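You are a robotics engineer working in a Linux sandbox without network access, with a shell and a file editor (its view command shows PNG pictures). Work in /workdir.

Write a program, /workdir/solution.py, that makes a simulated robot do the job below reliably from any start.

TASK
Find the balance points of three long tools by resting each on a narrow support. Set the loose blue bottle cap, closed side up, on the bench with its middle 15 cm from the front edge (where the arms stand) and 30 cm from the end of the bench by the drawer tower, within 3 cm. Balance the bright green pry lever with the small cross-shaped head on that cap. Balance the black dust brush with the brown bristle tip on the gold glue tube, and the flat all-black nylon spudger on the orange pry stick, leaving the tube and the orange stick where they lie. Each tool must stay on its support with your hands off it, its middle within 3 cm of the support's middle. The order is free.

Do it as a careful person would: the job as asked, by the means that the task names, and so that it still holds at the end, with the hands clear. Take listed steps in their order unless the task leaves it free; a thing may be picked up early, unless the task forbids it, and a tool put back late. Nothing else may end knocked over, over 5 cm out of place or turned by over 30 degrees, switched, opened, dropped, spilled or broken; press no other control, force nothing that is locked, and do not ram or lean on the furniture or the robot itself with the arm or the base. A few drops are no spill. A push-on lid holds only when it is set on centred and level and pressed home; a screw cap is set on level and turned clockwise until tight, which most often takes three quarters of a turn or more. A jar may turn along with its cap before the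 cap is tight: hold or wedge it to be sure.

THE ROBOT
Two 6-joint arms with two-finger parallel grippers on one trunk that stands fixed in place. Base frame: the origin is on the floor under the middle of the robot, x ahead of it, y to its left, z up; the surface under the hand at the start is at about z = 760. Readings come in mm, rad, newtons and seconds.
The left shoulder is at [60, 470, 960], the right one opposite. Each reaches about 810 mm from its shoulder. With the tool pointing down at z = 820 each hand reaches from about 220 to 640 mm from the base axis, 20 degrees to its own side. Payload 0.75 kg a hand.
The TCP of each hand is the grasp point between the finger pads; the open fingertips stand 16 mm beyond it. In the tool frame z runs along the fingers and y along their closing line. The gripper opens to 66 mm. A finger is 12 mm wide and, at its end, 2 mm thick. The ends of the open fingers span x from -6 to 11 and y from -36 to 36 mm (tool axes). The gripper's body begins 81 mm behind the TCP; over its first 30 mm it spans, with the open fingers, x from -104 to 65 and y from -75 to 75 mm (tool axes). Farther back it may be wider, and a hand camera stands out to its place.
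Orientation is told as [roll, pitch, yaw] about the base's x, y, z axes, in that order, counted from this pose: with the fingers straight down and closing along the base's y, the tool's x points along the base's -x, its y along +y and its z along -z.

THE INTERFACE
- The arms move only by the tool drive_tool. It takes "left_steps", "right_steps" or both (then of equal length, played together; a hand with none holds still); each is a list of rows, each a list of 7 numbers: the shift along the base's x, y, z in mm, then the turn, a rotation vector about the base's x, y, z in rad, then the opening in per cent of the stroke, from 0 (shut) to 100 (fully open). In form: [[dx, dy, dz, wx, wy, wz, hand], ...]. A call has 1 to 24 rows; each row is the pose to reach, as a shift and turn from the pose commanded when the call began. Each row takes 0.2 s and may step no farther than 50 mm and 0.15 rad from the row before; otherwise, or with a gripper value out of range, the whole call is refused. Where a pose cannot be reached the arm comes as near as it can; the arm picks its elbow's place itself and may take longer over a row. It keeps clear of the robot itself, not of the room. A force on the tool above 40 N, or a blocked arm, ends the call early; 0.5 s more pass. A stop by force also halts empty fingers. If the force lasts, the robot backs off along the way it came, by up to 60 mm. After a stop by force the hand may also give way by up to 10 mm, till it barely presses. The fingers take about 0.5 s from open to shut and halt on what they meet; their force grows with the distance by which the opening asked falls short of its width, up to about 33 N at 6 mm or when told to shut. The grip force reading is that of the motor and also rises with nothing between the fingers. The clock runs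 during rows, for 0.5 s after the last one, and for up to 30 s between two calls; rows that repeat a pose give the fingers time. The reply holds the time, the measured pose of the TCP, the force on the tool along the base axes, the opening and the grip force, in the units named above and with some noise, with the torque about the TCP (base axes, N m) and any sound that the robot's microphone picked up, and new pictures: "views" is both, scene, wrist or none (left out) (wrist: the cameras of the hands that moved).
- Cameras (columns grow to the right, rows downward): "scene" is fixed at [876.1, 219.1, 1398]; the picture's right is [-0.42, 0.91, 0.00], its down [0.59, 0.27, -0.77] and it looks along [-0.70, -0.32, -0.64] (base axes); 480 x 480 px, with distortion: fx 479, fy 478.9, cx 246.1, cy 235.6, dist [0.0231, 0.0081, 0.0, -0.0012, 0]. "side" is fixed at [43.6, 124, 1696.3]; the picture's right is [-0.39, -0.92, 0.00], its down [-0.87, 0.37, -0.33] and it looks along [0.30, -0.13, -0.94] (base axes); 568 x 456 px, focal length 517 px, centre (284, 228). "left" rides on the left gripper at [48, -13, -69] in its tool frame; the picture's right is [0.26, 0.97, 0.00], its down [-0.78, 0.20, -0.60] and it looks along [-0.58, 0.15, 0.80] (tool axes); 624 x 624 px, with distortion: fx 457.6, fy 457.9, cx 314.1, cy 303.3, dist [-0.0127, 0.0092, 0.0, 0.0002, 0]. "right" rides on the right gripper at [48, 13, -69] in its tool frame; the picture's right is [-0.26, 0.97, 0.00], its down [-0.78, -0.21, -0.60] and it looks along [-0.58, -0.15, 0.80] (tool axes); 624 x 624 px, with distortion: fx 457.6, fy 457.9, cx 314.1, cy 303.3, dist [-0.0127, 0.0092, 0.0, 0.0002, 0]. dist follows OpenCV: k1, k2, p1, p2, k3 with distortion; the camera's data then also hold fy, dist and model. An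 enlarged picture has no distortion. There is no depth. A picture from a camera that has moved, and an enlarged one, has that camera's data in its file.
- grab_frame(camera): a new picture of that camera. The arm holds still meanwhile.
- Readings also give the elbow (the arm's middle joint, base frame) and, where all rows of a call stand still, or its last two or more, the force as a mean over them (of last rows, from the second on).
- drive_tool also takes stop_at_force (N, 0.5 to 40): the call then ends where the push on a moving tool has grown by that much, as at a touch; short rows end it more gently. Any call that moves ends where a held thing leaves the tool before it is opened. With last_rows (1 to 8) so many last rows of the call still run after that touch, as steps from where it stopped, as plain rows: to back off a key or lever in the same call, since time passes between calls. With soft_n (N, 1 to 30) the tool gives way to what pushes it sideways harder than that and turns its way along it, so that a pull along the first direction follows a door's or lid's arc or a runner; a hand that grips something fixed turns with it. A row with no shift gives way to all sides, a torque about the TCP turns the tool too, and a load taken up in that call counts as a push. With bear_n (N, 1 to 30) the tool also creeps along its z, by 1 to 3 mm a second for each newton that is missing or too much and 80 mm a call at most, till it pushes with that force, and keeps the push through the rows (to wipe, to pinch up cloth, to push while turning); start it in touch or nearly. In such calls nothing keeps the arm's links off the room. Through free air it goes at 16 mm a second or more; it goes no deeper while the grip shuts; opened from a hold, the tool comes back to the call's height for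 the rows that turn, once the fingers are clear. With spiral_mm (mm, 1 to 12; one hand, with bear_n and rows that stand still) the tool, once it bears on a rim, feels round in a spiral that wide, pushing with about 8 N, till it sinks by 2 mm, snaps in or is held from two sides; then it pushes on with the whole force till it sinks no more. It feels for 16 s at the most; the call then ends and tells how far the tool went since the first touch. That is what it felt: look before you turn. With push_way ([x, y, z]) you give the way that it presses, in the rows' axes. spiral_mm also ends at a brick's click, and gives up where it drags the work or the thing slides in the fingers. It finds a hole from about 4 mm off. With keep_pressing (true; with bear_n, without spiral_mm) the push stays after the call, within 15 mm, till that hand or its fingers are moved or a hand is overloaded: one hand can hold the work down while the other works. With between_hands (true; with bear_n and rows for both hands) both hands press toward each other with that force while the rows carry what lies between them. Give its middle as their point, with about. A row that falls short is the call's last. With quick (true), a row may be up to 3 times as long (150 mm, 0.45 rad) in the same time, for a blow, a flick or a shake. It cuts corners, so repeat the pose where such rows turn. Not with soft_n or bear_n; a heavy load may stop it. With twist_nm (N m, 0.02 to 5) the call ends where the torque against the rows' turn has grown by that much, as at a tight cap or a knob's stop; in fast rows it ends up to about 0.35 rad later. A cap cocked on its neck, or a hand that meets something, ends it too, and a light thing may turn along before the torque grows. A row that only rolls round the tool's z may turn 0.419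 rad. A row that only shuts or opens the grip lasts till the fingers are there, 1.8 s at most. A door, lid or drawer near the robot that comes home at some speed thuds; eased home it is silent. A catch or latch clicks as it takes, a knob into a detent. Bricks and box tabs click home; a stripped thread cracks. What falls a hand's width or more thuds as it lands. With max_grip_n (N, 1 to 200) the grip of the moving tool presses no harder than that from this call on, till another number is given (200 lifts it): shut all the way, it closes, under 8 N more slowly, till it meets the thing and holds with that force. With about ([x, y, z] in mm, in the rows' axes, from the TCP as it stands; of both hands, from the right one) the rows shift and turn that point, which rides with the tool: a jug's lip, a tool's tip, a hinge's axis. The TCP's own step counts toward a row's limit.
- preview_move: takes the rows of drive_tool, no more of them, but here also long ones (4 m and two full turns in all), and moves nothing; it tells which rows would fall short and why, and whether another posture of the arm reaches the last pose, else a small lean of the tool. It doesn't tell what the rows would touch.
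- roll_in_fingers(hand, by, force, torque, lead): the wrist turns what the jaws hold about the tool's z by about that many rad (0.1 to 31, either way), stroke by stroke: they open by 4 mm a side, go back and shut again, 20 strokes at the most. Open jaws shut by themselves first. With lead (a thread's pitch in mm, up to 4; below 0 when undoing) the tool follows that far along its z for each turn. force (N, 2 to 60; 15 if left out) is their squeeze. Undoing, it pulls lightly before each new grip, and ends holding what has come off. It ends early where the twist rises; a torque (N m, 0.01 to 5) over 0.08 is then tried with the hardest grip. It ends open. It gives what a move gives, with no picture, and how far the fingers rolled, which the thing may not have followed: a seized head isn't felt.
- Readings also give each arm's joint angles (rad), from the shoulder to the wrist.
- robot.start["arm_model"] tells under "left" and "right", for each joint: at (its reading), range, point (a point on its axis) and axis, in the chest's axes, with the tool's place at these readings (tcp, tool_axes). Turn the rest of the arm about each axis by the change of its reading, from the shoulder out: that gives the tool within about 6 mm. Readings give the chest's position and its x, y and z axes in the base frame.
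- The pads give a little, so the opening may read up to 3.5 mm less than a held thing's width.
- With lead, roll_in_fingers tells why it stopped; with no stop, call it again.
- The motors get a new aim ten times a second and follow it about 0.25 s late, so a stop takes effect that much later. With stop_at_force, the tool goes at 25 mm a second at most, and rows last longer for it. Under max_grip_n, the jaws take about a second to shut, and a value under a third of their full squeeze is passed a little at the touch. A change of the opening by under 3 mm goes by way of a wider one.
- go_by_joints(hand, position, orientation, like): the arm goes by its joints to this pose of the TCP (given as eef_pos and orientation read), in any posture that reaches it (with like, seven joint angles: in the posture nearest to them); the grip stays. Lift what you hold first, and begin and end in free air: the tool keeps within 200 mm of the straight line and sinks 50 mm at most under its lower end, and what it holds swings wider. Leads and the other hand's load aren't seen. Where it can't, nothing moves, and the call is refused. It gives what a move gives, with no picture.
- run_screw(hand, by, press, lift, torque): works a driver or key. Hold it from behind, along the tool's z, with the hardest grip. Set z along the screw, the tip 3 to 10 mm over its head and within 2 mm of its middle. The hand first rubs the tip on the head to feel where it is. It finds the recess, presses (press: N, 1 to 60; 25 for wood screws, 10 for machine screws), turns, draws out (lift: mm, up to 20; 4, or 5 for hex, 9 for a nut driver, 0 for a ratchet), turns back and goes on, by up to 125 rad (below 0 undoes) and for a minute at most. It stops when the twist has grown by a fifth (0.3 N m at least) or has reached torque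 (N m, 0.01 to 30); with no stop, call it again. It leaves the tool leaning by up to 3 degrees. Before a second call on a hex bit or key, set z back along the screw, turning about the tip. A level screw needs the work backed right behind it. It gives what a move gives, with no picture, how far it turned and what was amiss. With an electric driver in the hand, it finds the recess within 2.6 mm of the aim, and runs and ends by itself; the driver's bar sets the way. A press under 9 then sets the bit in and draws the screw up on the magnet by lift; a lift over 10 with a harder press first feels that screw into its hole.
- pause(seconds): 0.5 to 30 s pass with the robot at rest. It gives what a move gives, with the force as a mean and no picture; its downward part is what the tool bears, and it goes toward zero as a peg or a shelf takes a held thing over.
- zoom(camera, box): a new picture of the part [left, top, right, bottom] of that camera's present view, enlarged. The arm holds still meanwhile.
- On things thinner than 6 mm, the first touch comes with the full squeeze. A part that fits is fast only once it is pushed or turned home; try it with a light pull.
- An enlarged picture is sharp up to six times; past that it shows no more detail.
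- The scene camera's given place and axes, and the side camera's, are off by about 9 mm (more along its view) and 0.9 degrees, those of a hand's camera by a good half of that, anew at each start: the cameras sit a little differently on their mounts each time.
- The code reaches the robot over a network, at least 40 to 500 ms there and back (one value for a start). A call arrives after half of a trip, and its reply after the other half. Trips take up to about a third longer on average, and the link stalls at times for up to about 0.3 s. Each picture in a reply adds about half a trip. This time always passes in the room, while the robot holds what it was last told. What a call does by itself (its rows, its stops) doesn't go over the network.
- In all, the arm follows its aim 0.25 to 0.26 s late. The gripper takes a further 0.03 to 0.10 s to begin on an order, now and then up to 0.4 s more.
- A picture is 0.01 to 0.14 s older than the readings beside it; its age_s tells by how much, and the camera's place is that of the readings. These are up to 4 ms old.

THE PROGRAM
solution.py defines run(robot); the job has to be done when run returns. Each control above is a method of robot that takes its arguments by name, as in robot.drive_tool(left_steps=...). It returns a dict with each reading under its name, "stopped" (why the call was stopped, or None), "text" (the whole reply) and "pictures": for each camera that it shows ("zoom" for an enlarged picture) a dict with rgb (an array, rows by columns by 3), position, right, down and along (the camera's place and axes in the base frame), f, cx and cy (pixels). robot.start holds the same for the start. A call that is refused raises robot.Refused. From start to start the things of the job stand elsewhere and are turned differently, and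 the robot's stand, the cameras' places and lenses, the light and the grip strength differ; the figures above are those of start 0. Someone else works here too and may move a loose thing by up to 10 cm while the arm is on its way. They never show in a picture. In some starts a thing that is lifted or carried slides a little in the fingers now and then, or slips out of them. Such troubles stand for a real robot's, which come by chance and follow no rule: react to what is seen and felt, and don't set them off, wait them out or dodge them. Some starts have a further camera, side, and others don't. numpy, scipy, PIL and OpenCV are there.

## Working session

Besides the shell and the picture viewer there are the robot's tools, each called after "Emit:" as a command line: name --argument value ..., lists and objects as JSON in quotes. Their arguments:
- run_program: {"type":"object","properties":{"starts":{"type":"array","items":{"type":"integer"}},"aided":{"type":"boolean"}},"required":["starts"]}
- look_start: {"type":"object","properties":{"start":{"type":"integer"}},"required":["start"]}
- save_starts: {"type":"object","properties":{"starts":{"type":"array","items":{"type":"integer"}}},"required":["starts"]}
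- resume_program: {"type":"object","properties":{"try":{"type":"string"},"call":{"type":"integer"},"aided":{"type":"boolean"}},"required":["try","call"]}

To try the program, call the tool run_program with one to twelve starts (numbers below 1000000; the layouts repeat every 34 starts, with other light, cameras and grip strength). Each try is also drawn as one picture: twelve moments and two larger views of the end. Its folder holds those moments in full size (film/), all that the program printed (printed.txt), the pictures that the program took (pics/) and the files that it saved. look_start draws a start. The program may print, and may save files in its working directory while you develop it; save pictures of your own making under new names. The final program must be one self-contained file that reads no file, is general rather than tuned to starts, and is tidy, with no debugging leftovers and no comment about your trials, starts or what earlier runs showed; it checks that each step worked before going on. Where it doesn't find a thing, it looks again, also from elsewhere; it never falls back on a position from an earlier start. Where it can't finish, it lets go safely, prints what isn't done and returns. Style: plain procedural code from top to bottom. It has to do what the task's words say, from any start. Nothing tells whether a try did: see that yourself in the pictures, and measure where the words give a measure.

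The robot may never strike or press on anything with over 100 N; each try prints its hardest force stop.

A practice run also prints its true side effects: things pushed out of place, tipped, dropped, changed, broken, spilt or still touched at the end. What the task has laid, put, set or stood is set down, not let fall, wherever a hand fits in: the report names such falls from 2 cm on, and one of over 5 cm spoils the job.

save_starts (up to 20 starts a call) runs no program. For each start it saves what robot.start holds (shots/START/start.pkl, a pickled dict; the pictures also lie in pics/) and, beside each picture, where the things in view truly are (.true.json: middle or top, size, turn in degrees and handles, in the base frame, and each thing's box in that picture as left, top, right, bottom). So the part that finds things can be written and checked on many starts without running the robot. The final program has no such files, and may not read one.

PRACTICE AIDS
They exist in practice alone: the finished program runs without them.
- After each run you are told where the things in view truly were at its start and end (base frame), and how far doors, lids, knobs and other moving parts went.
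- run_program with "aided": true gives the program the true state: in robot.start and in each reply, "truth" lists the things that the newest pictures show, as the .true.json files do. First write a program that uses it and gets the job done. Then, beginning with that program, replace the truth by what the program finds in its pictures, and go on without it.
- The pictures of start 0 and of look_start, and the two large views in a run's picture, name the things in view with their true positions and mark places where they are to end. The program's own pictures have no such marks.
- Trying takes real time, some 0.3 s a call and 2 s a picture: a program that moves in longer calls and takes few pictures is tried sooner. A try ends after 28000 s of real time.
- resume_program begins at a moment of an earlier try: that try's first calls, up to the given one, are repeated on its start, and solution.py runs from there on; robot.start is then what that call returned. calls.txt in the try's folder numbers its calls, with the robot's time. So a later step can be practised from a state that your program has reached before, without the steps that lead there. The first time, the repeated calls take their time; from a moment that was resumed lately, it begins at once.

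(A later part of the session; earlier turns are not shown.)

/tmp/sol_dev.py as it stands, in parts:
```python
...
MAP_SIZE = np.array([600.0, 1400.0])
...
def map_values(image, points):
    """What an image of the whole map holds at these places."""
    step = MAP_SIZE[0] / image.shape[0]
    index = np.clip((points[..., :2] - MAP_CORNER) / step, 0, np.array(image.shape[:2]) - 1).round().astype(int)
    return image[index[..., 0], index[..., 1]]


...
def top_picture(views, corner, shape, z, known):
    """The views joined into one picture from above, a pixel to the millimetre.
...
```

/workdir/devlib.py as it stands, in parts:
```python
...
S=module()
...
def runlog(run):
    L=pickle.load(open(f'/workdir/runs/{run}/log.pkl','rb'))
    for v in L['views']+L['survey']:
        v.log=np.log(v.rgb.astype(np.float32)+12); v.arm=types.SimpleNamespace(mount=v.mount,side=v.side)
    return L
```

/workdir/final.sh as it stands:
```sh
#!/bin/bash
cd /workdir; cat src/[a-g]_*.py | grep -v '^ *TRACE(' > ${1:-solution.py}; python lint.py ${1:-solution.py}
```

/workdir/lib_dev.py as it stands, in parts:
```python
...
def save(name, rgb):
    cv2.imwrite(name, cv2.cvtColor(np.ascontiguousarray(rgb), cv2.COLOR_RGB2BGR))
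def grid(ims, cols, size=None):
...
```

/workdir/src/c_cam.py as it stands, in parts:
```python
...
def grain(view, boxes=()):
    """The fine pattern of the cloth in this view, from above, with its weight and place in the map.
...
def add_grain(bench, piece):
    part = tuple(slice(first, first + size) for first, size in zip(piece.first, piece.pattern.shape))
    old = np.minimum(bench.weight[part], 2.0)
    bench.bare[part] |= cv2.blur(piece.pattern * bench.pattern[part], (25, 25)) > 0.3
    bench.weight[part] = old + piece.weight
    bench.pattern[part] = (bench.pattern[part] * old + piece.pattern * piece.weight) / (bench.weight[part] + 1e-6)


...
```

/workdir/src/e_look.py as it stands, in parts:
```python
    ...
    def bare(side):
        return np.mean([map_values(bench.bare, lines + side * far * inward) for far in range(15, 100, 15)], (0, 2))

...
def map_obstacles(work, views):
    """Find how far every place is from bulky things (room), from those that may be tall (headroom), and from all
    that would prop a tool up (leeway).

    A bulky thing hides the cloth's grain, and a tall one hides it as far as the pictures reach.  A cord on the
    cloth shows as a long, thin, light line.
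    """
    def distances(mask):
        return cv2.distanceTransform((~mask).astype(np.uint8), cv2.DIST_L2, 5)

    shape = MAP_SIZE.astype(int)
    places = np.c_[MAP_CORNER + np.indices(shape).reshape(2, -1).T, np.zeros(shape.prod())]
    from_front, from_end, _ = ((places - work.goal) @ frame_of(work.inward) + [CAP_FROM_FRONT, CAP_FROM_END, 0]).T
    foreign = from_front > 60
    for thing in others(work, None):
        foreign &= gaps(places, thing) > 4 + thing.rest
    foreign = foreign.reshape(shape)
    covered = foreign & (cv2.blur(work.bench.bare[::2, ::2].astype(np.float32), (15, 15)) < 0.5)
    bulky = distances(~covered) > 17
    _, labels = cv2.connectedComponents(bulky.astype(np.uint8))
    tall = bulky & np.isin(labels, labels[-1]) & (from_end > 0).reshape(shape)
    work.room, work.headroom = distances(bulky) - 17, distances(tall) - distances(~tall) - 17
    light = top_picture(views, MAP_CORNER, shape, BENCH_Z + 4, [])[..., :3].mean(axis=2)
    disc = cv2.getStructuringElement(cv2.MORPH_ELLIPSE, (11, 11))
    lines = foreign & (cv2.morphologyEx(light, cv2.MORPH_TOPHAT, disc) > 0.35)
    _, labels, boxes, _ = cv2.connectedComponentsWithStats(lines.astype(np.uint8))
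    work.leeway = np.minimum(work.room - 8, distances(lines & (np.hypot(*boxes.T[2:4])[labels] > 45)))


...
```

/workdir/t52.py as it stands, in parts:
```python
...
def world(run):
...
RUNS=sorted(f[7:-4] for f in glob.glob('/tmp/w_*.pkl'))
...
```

View /workdir/v/show.png

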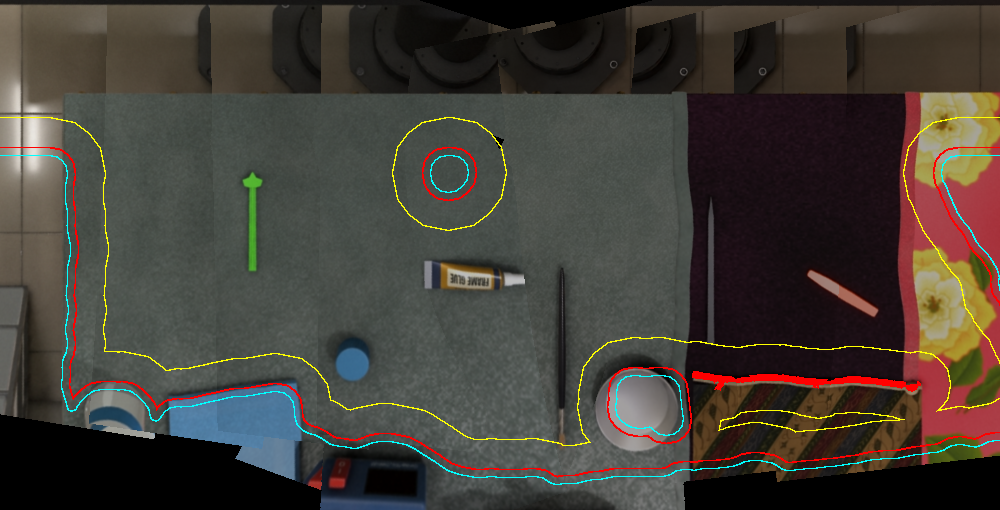

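```bash
cd /workdir && sed -n 128,152p src/c_cam.py; python - <<'E'
from devlib import *
L=runlog('031_start343')
V=L['survey'][-10:]
shape=(S.MAP_SIZE/S.GRAIN_STEP).astype(int)
bench=types.SimpleNamespace(pattern=np.zeros(shape,np.float32),weight=np.zeros(shape,np.float32),bare=np.zeros(shape,bool),first=np.zeros(2,int))
cnt=np.zeros(shape)
for v in V:
    p=S.grain(v); S.add_grain(bench,p)
    part=tuple(slice(f,f+s) for f,s in zip(p.first,p.pattern.shape)); cnt[part]+=p.weight>0
im=np.dstack([cnt*50,bench.bare*160,cnt*50]).clip(0,255).astype(np.uint8)[::2,::2]
save('v/show.png',im[50:560,250:1250].copy())
E
```

```text
def grain(view, boxes=()):
    """The fine pattern of the cloth in this view, from above, with its weight and place in the map.

    What is hidden by the boxes, each given by its corners, is left out.
    """
    height = view.pos[2] - BENCH_Z
    flattest = np.clip(np.sqrt(max(height, 0) / 450), 0.35, 0.62)
    first, shape = footprint(view, GRAIN_STEP, flattest)
    corner = MAP_CORNER + first * GRAIN_STEP
    blur = np.clip(0.45 * GRAIN_STEP * view.lens[0, 0] / height, 0.3, 1.0)
    flat = from_above(view, cv2.GaussianBlur(view.log.mean(axis=2), (0, 0), blur), corner, GRAIN_STEP, shape)
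    cosine = steepness(view, corner, GRAIN_STEP, shape)
    seen = (cosine > flattest).astype(np.float32)
    for box in boxes:
        shadow = view.pos + (box - view.pos) * height / np.maximum(view.pos[2] - box[:, 2:], 10.0)
        cv2.fillConvexPoly(seen, cv2.convexHull(((shadow[:, :2] - corner)[:, ::-1] / GRAIN_STEP).astype(np.int32)), 0)

    def smooth(image, sigma):
        return cv2.GaussianBlur(image * seen, (0, 0), sigma) / (cv2.GaussianBlur(seen, (0, 0), sigma) + 1e-6)

    pattern = smooth(flat, 1.2) - smooth(flat, 3.6)
    pattern *= seen / (np.sqrt(smooth(pattern ** 2, 4.0)) + 1e-3)
    return SimpleNamespace(pattern=pattern, weight=seen * cosine ** 4, first=first)
```

View /workdir/v/show.png

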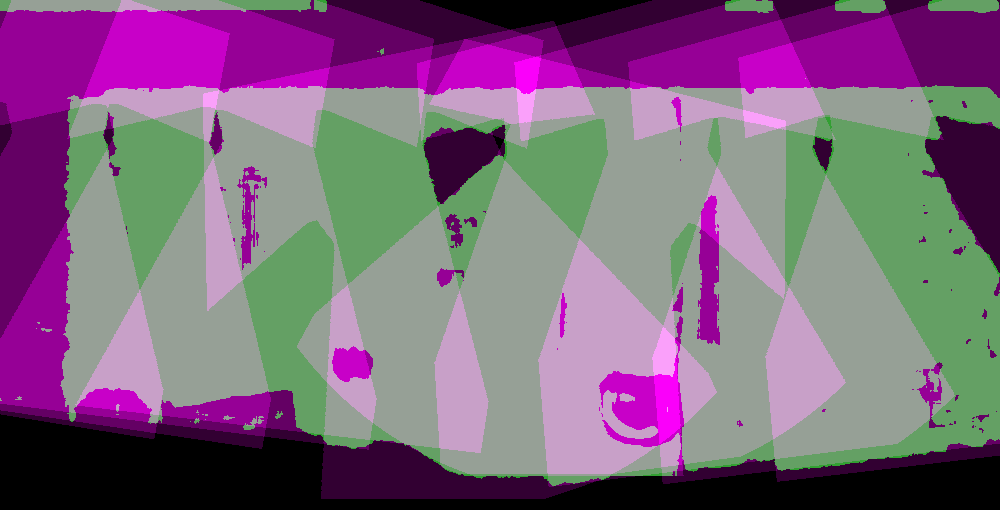

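```bash
cd /workdir && python - <<'E'
p='src/e_look.py'; s=open(p).read()
old='''    covered = foreign & (cv2.blur(work.bench.bare[::2, ::2].astype(np.float32), (15, 15)) < 0.5)
'''
new='''    covered = foreign & (cv2.blur(work.bench.bare[::2, ::2].astype(np.float32), (15, 15)) < 0.5)
    covered &= (from_front > 130).reshape(shape)            # nearer than that, the fingers blind the pictures in spots
'''
assert old in s
s=s.replace(old,new); open(p,'w').write(s)
E
cat > t66.py <<'E'
# obstacle maps as the run would have them right after the survey
from t52 import *
def fresh(run):
    w,T,D=world(run)
    shape=(S.MAP_SIZE/S.GRAIN_STEP).astype(int)
    b=types.SimpleNamespace(pattern=np.zeros(shape,np.float32),weight=np.zeros(shape,np.float32),bare=np.zeros(shape,bool),first=np.zeros(2,int))
    for v in D['V']: S.add_grain(b,S.grain(v))
    w.bench=b; S.map_obstacles(w,D['V']); return w,T,D
def go(run):
    w,T,D=fresh(run)
    pic=S.top_picture(D['V'],S.MAP_CORNER,S.MAP_SIZE.astype(int),760.,[])
    im=np.clip(np.exp(pic[...,:3])-12,0,255).astype(np.uint8).copy()
    im[(w.leeway<1)&(w.leeway>-1.5)]=(255,0,0); im[np.abs(w.room)<1.5]=(0,255,255)
    P=np.array([[x,y,0] for x in range(-120,81,10) for y in range(-250,520,10)])+w.goal
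    bad=P[S.map_values(w.room,P)<0]
    if len(bad): print(run,len(bad),(bad-w.goal).min(0)[:2],(bad-w.goal).max(0)[:2],flush=True)
    return cv2.resize(im[70:540,250:1250],None,fx=.4,fy=.4,interpolation=cv2.INTER_AREA),len(bad)
if __name__=='__main__':
    from multiprocessing import Pool
    with Pool(2) as P: R=P.map(go,RUNS,1)
    ims=[i for i,n in R if n][:16]
    if ims: save('v/show.png',grid(ims,3,(400,188)))
E
OMP_NUM_THREADS=1 python t66.py
```

```text
030_start314 7 [-10. 500.] [ 20. 510.]
```

```bash
cd /workdir && OMP_NUM_THREADS=1 python t64.py | sort -k2,2V > /tmp/t64_after.txt; diff /tmp/t64_before.txt /tmp/t64_after.txt; ./final.sh && sed -n 1,127p src/c_cam.py | grep -v TRACE
```

```text
unused globals {'run'}
unused attrs set()
long [] lines 1433

# ---------------------------------------------------------------- hand cameras

def make_view(arm, reply):
    """An undistorted hand picture with the tool pose that was read beside it."""
    picture = reply["pictures"][arm.side]
    lens = np.array([[picture["f"], 0, picture["cx"]], [0, picture.get("fy", picture["f"]), picture["cy"]],
                     [0, 0, 1.0]])
    rgb = cv2.undistort(np.asarray(picture["rgb"], np.uint8), lens, np.array(picture.get("dist", [0.0] * 5), float))
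    axes = turn(turn_vector(np.array([picture["right"], picture["down"], picture["along"]]).T))
    if arm.mount is None:
        arm.mount = (arm.rot.T @ (picture["position"] - arm.pos), arm.rot.T @ axes)
    return SimpleNamespace(arm=arm, lens=lens, rgb=rgb, log=np.log(rgb.astype(np.float32) + 12), width=arm.width,
                           read_tip=arm.pos + arm.rot @ TIP, read_rot=arm.rot, free=None)


def set_pose(view, shift, twist):
    """Place the camera, given how far the fingertips truly are from their reading."""
    offset, axes = view.arm.mount
    view.shift, view.twist = shift, twist
    tool = twist @ view.read_rot
    view.pos, view.rot = view.read_tip + shift + tool @ (offset - TIP), tool @ axes


def pixels(lens, pos, rot, points):
    rays = (points - pos) @ rot @ lens.T
    return rays[..., :2] / np.maximum(rays[..., 2:], 1.0)


def project(view, points):
    return pixels(view.lens, view.pos, view.rot, np.asarray(points, float))


def on_bench(view, image_points, z=BENCH_Z):
    rays = np.c_[image_points, np.ones(len(image_points))] @ np.linalg.inv(view.lens).T @ view.rot.T
    return view.pos + rays * (z - view.pos[2]) / np.minimum(rays[:, 2:], -0.05)


def sample(image, image_points):
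    points = np.asarray(image_points, np.float32)
    flat = points.reshape(-1, points.shape[-2], 2)
    values = cv2.remap(image, flat, None, cv2.INTER_LINEAR)
    return values.reshape(points.shape[:-1] + image.shape[2:])


def from_above(view, image, corner, step, shape, z=BENCH_Z):
    """The image as seen from straight above: rows run along x, columns along y."""
    plane = np.array([[0, step, corner[0]], [step, 0, corner[1]], [0, 0, z]]) - np.outer(view.pos, [0, 0, 1])
    return cv2.warpPerspective(image, view.lens @ view.rot.T @ plane, (int(shape[1]), int(shape[0])),
                               flags=cv2.INTER_LINEAR | cv2.WARP_INVERSE_MAP)


def finger_edges(width, side, length):
    """The edges of one finger in the tool frame: tip, outer near, inner far, inner near, outer far."""
    near, far = np.array([4.95, side * width / 2, 16.0]), np.array([-4.95, side * width / 2, 16.0])
    outer = np.array([0.0, side * 1.93, 0.0])
    return np.array([(near, far)] + [(start, start + length * np.array([dx, side * dy, -1.0])) for start, dx, dy in (
        (near + outer, 0.198, 0.448), (far, -0.359, 0.101), (near, 0.198, 0.101), (far + outer, -0.359, 0.448))])


def mask_fingers(view):
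    """Mark the pixels that aren't hidden by the fingers."""
    free = np.ones(view.rgb.shape[:2], np.uint8)
    for side in (-1, 1):
        corners = pixels(view.lens, *view.arm.mount, finger_edges(view.width, side, 60.0).reshape(-1, 3))
        cv2.fillConvexPoly(free, cv2.convexHull(np.clip(corners, -5000, 5000).astype(np.int32)), 0)
    if view.width < 30:
        free[int(corners[0, 1]) + 70:] = 0
    view.free = cv2.erode(free, np.ones((9, 9), np.uint8), borderType=cv2.BORDER_CONSTANT, borderValue=0)


def find_mount(arm, views):
    """Find where the camera sits on the hand from the outline of the open fingers."""
    lens, (offset, axes) = views[0].lens, arm.mount
    bright = np.max([cv2.GaussianBlur(view.log.max(axis=2), (0, 0), 0.8) for view in views], axis=0)
    parts = np.linspace(0.1, 0.9, 14)[:, None]
    edges = [(edge, side) for side in (-1, 1) for edge in finger_edges(views[0].width, side, 17.0)[:3]]
    points = np.concatenate([a + parts * (b - a) for (a, b), _ in edges])
    normals = []
    for (a, b), side in edges:
        ends = pixels(lens, offset, axes, np.array([a, b, finger_edges(views[0].width, side, 17.0).mean((0, 1))]))
        normal = unit((ends[1] - ends[0])[::-1] * [1, -1])
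        normals += [normal * np.sign(normal @ (ends[0] - ends[2]))] * len(parts)
    normals = np.array(normals)

    grid = np.mgrid[-17:17:1.2, -17:17:1.2, -32:32:2.0].reshape(3, -1).T @ axes.T
    places = pixels(lens, offset + grid[:, None], axes, points)
    soft = cv2.GaussianBlur(bright, (0, 0), 2.5)
    rise = np.clip(sample(soft, places + 4 * normals) - sample(soft, places - 4 * normals), -0.6, 0.6)
    fit = np.r_[offset + grid[rise.mean(axis=1).argmax()], 0.0, 0.0, 0.0]

    for reach in (8.0, 3.0):
        steps = np.arange(-reach, reach + 0.1, 0.25)
        lines = pixels(lens, fit[:3], turn(fit[3:]) @ axes, points)[:, None] + steps[:, None] * normals[:, None]
        rise = sample(bright, lines + normals[:, None]) - sample(bright, lines - normals[:, None])
        seen = lines[np.arange(len(lines)), rise.argmax(axis=1)]

        def misses(x):
            off = ((pixels(lens, x[:3], turn(x[3:]) @ axes, points) - seen) * normals).sum(axis=1)
            return np.r_[off, x[3:] / 0.01]

        fit = least_squares(misses, fit, loss="cauchy").x
    arm.mount = (fit[:3], turn(fit[3:]) @ axes)
    return np.mean(np.abs(misses(fit)[:-3]) < 1.5) > 0.7


# ---------------------------------------------------------------- the bench map

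def footprint(view, step, flattest):
    """First pixel and shape of the part of the map that the view shows from no flatter an angle than that."""
    rows, columns = view.rgb.shape[:2]
    rim = on_bench(view, np.array([(u, v) for u in (0, columns) for v in (0, rows / 2, rows)], float))[:, :2]
    reach = 0.95 * np.tan(np.arccos(flattest)) * (view.pos[2] - BENCH_Z)
    low = np.maximum(np.maximum(rim.min(axis=0), view.pos[:2] - reach), MAP_CORNER)
    high = np.minimum(np.minimum(rim.max(axis=0), view.pos[:2] + reach), MAP_CORNER + MAP_SIZE)
    first = np.ceil((low - MAP_CORNER) / step).astype(int)
    return first, np.maximum(((high - MAP_CORNER) / step).astype(int) - first, 1)


def steepness(view, corner, step, shape, z=BENCH_Z):
    """Cosine of the angle at which the view meets the bench; zero where it doesn't see it."""
    height = view.pos[2] - z
    x, y = (np.arange(n, dtype=np.float32) * step + corner[i] - view.pos[i] for i, n in enumerate(shape))
    ahead = x[:, None] * view.rot[0, 2] + y * view.rot[1, 2] > height * view.rot[2, 2]
    free = from_above(view, view.free * 255, corner, step, shape, z) > 250
    return (height / np.sqrt(x[:, None] ** 2 + y ** 2 + height ** 2) * (free & ahead)).astype(np.float32)
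```

```bash
cd /workdir && sed -n '1,33p;85,$p' src/d_things.py | grep -v TRACE; sed -n '255,$p' src/c_cam.py
```

```text
# ---------------------------------------------------------------- the things

def make_thing(name, shape, parts, section="box", bands=(), **handling):
    """A thing's model along its own axis.

    shape: (place, half width, bottom, top) from end to end, as it lies.  parts: (from, to, half width,
    colour, weight), the stripes to know it by.  section: "box", "round", or "top" where only the top face
    shows clearly.  bands: places where its colour changes.  handling: what differs from HANDLING.
    """
    shape = np.array(shape, float)
    rest = shape[:, 3].max() / 2
    rim = np.r_[shape, shape[::-1] * [1, -1, 1, 1], shape[:1]]
    edges = [(a, b, section == "top") for a, b in zip(rim, rim[1:])]
    for place in bands:
        cut = np.array([np.interp(place, shape[:, 0], column) for column in shape.T])
        edges.append((cut * [1, 0.5, 1, 1], cut * [1, -0.5, 1, 1], True))
    outline = []
    for a, b, on_top in edges:
        count = int(np.ceil(np.linalg.norm((b - a)[:2]) / (1.0 if a[0] == b[0] else 3.0) - 1e-6))
        for part in (np.arange(count) + 0.5) / max(count, 1):
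            s, t, bottom, top = a + part * (b - a)
            radius = min((top - bottom) / 2, abs(t)) if section == "round" and a[0] != b[0] else 0.0
            outline.append([s, t, *unit([a[1] - b[1], b[0] - a[0]]), (top if on_top else bottom) - rest, top - rest,
                            radius])
    white = np.array([any(start < point[0] < end and colour == "white" and weight > 0
                          for start, end, _, colour, weight in parts) for point in outline])
    return SimpleNamespace(name=name, shape=shape, parts=parts, section=section, outline=np.array(outline), white=white,
                           half=shape[-1, 0], wide=shape[:, 1].max(), rest=rest, middle=None, axis=None,
                           failed=[], votes=0, done=False, **{**HANDLING, **handling})



def half_width(thing, along):
    return np.interp(along, thing.shape[:, 0], thing.shape[:, 1])


def spine(thing, middle, axis, count=2):
    return middle + np.outer(np.linspace(-thing.half, thing.half, count), axis)


def laid_flat(thing):
    """The thing's middle and axis, brought down on the bench."""
    return np.r_[thing.middle[:2], BENCH_Z + thing.rest], unit(thing.axis * [1, 1, 0])


def box_of(thing):
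    corners = np.array(list(product((-1, 1), repeat=3))) * [thing.half, thing.wide, thing.rest]
    return thing.middle + corners @ frame_of(thing.axis).T


def gaps(points, thing):
    """Roughly how far the points are from the thing."""
    along, across, up = ((points - thing.middle) @ frame_of(thing.axis)).T
    top = np.interp(along, thing.shape[:, 0], thing.shape[:, 3]) - thing.rest
    return np.max([np.abs(along) - thing.half, np.abs(across) - half_width(thing, along), up - top], axis=0)


# ---------------------------------------------------------------- finding things by their stripes

def ramp(value, zero, one):
    return np.clip((value - zero) / (one - zero), 0, 1)


def likeness(colour, inside, beside, contrast):
    """How well a stripe shows that colour and stands out from what lies on both sides of it."""
    red, light, blue = inside[..., 0] - inside[..., 1], inside[..., 1], inside[..., 2] - inside[..., 1]
    above = [light - side[..., 1] for side in beside]
    neutral = ramp(np.abs(red - blue), 0.35, 0.18) * ramp(np.abs(red + blue), 0.35, 0.2)
    if colour == "green":
        shows = ramp(-np.maximum(red, blue), 0.25, 0.5)
    elif colour == "blue":
        shows = ramp(blue - red, 0.25, 0.5) * ramp(light, 4.2, 4.7)
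    elif colour == "navy":
        shows = ramp(blue - red, 0.0, 0.25) * ramp(light, 5.1, 4.8)
    elif colour == "orange":
        shows = ramp(red, 0.12, 0.25) * ramp(red, 1.0, 0.8) * ramp(red + blue, -0.1, 0.05) * ramp(light, 4.2, 4.6)
    elif colour == "brown":
        shows = ramp(red - blue, 0.15, 0.45) * ramp(red, 0.0, 0.1)
    elif colour == "white":
        shows = neutral * ramp(np.minimum(*above), 0.05, 0.3)
    elif colour == "black":
        shows = neutral * ramp(np.maximum(*above), 0.9, 0.4) * ramp(light, 4.9, 4.5)
    else:
        shows = neutral * ramp(light, 5.45, 5.25)
    return shows * np.tanh(contrast / (0.25 if colour in ("grey", "black") else 0.6))


def top_picture(views, corner, shape, z, known):
    """The views joined into one picture from above, a pixel to the millimetre.

    A fourth channel tells where it has data; the known things are left out of that.
    """
    picture, best = np.zeros((*shape, 3), np.float32), np.zeros(shape, np.float32)
    for view in sorted(views, key=lambda view: view.pos[1]):
        flat = from_above(view, cv2.GaussianBlur(view.log, (0, 0), 0.6), corner, 1.0, shape, z)
        cosine = steepness(view, corner, 1.0, shape, z)
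        shared = (cosine > 0.7) & (best > 0.7)
        if shared.any():
            flat += np.median((picture - flat)[shared].mean(axis=1))
        better = cosine > np.maximum(best, 0.45)
        picture[better], best[better] = flat[better], cosine[better]
    for thing in known:
        ends = on_bench(views[0], project(views[0], spine(thing, thing.middle, thing.axis)), z)
        cv2.line(best, *(tuple(int(round(v)) for v in (end[:2] - corner)[::-1]) for end in ends), 0, 3)
    return np.dstack([picture, (best > 0).astype(np.float32)])


def match_stripes(thing, picture, corner, z):
    """The best matches of the thing's stripes in a picture from above, as (score, middle, axis)."""
    def difference(one, other):
        return np.sqrt(cv2.transform(cv2.transform(one - other, TONES) ** 2, np.ones((1, 3))))

    size = np.array(picture.shape[:2])
    found = []
    count = int(np.clip(thing.half * 0.9, 12, 80))
    for angle in np.arange(count) * np.pi / count:
        along, across = heading(angle)[:2], heading(angle + np.pi / 2)[:2]
        rows, columns = int(np.abs(along) @ size / 4) + 1, int(np.abs(across) @ size)
        first = corner + (size - 1) / 2 - (4 * rows - 1) / 2 * along - (columns - 1) / 2 * across
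        turned = cv2.warpAffine(picture, np.c_[across, along, first - corner][::-1].copy(), (columns, 4 * rows),
                                flags=cv2.INTER_LINEAR | cv2.WARP_INVERSE_MAP)
        turned = cv2.resize(turned, (columns, rows), interpolation=cv2.INTER_AREA)
        colours, known = turned[..., :3].copy(), turned[..., 3] > 0.99
        scores, stripes = np.zeros((2, rows, columns), np.float32), {}
        for start, end, width, colour, weight in thing.parts:
            if (width, colour) not in stripes:
                core, gap = int(0.65 * width), int(round(1.15 * width + 1.2))
                beside = [np.roll(colours, side * gap, axis=1) for side in (-1, 1)]
                contrast = np.minimum(difference(beside[0], np.roll(colours, -core, axis=1)),
                                      difference(beside[1], np.roll(colours, core, axis=1)))
                stripe = likeness(colour, cv2.blur(colours, (2 * core + 1, 1)), beside, contrast)
                stripe *= known & np.roll(known, gap, axis=1) & np.roll(known, -gap, axis=1)
                stripes[width, colour] = cv2.blur(cv2.dilate(stripe, np.ones((1, 3))), (3, 1))
            mean = cv2.blur(stripes[width, colour], (1, 2 * int((end - start) / 8) + 1), borderType=cv2.BORDER_CONSTANT)
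            shift = int(round((start + end) / 8))
            scores += weight * np.array([np.roll(mean, -shift, axis=0), np.roll(mean, shift, axis=0)])
        for _ in range(6):
            back, row, column = np.unravel_index(scores.argmax(), scores.shape)
            found.append((scores[back, row, column], np.r_[first + (4 * row + 1.5) * along + column * across, z],
                          heading(angle + back * np.pi)))
            scores[:, max(row - 8, 0):row + 9, max(column - 12, 0):column + 13] = -1
    matches = []
    for match in sorted(found, key=lambda match: -match[0]):
        apart = [np.abs((match[1] - middle) @ frame_of(axis))[:2] > (thing.half + 10, thing.wide + 9)
                 for _, middle, axis in matches]
        if match[0] > 0.25 and all(offsets.any() for offsets in apart):
            matches.append(match)
    return matches[:12]


# ---------------------------------------------------------------- measuring things by their outline

def silhouette(thing, middle, axis, view):
    """The points that make the thing's outline in this view, and their outward normals, in its own axes."""
    s, t, normal_s, normal_t, bottom, top, radius = thing.outline.T
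    normals = np.c_[normal_s, normal_t, 0 * s]
    rays = np.c_[s, t, (bottom + top) / 2] - (view.pos - middle) @ frame_of(axis)
    outward = np.cross(rays, np.cross(UP, normals))
    outward *= (np.sign((outward * normals).sum(axis=1)) / np.linalg.norm(outward, axis=1))[:, None]
    heights = np.where(outward[:, 2] > 0, top - radius, bottom + radius)
    return np.c_[s, t, heights] + radius[:, None] * (outward - normals), outward


def outline_marks(thing, middles, axes, views, blur):
    """For many like poses at once, how clearly each point of the outline lies on an edge (nan if hidden)."""
    frames, central, marks = frame_of(axes), len(axes) // 2, []
    for view in views:
        points, outward = silhouette(thing, middles[central], axes[central], view)
        places = project(view, middles[:, None] + points @ frames.transpose(0, 2, 1))
        steps = project(view, middles[central] + (points + blur * outward) @ frames[central].T) - places[central]
        image = cv2.GaussianBlur(view.log, (0, 0), max(0.6, 0.5 * np.median(np.linalg.norm(steps, axis=1))))
        change = (sample(image, places + steps) - sample(image, places - steps)) @ TONES.T
        lighter = thing.white | (thing.section == "top") & (outward[:, 2] < -0.1)
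        change[..., 0] = np.where(lighter, np.minimum(change[..., 0], 0), change[..., 0])
        rise = np.linalg.norm(change, axis=2)
        hidden = sample(view.free, places) == 0
        weights = (1 + thing.white) / np.mean(1 + thing.white)
        marks.append(np.where(hidden.mean(axis=0) > 0.5, np.nan, ~hidden * weights * rise / (rise + 0.3)))
    return np.concatenate(marks, axis=1)


def clearness(thing, middle, axis, views):
    """How much better the outline lies on edges than it would a little to either side."""
    sideways = np.outer([-2.5, 0, 2.5], frame_of(axis)[:, 1])
    marks = outline_marks(thing, middle + sideways, np.array([axis] * 3), views, 0.5)
    if np.isfinite(marks[1]).sum() < 8:
        return 0.0
    return np.nanmean(marks[1] - np.minimum(marks[0], marks[2]))


def fit_outline(thing, middle, axis, views, across, along):
    """Shift the model's ends sideways, and all of it lengthwise, by so many mm at most onto the edges."""
    def best_of(middles, axes, blur):
        axes = axes / np.linalg.norm(axes, axis=1)[:, None]
        best = np.nansum(outline_marks(thing, middles, axes, views, blur), axis=1).argmax()
        return middles[best], axes[best]

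    for step, blur in ((0.6, 0.7), (0.4, 0.5), (0.12, 0.45)):
        left = frame_of(axis)[:, 1]
        shifts = step * np.arange(-int(across / step), int(across / step) + 1)
        back, front = (grid.reshape(-1, 1) for grid in np.meshgrid(shifts, shifts))
        sideways, swing = (back + front) / 2, (front - back) / (2 * thing.half)
        middle, axis = best_of(middle + sideways * left, axis + swing * left, blur)
        shifts = step * np.arange(-int(along / step), int(along / step) + 1)[:, None]
        middle, axis = best_of(middle + shifts * axis, axis + 0 * shifts, blur)
        across, along = min(across, 3 * step), min(along, 5 * step)
    return middle, axis


def fit_in_space(thing, middle, axis, views):
    """A long thing's place, height and slope from two views on either side of it."""
    middle, axis = fit_outline(thing, middle, axis, views[:1], 4, 8)
    ends = spine(thing, middle, axis)
    other = spine(thing, *fit_outline(thing, middle, axis, views[1:], 12, 6))
    normal = np.cross(other[0] - views[1].pos, other[1] - views[1].pos)
    rays = ends - views[0].pos
    ends = views[0].pos + rays * ((views[1].pos - views[0].pos) @ normal / (rays @ normal))[:, None]
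    return fit_outline(thing, ends.mean(axis=0), unit(ends[1] - ends[0]), views, 0.5, 6)
def map_values(image, points):
    """What an image of the whole map holds at these places."""
    step = MAP_SIZE[0] / image.shape[0]
    index = np.clip((points[..., :2] - MAP_CORNER) / step, 0, np.array(image.shape[:2]) - 1).round().astype(int)
    return image[index[..., 0], index[..., 1]]
```

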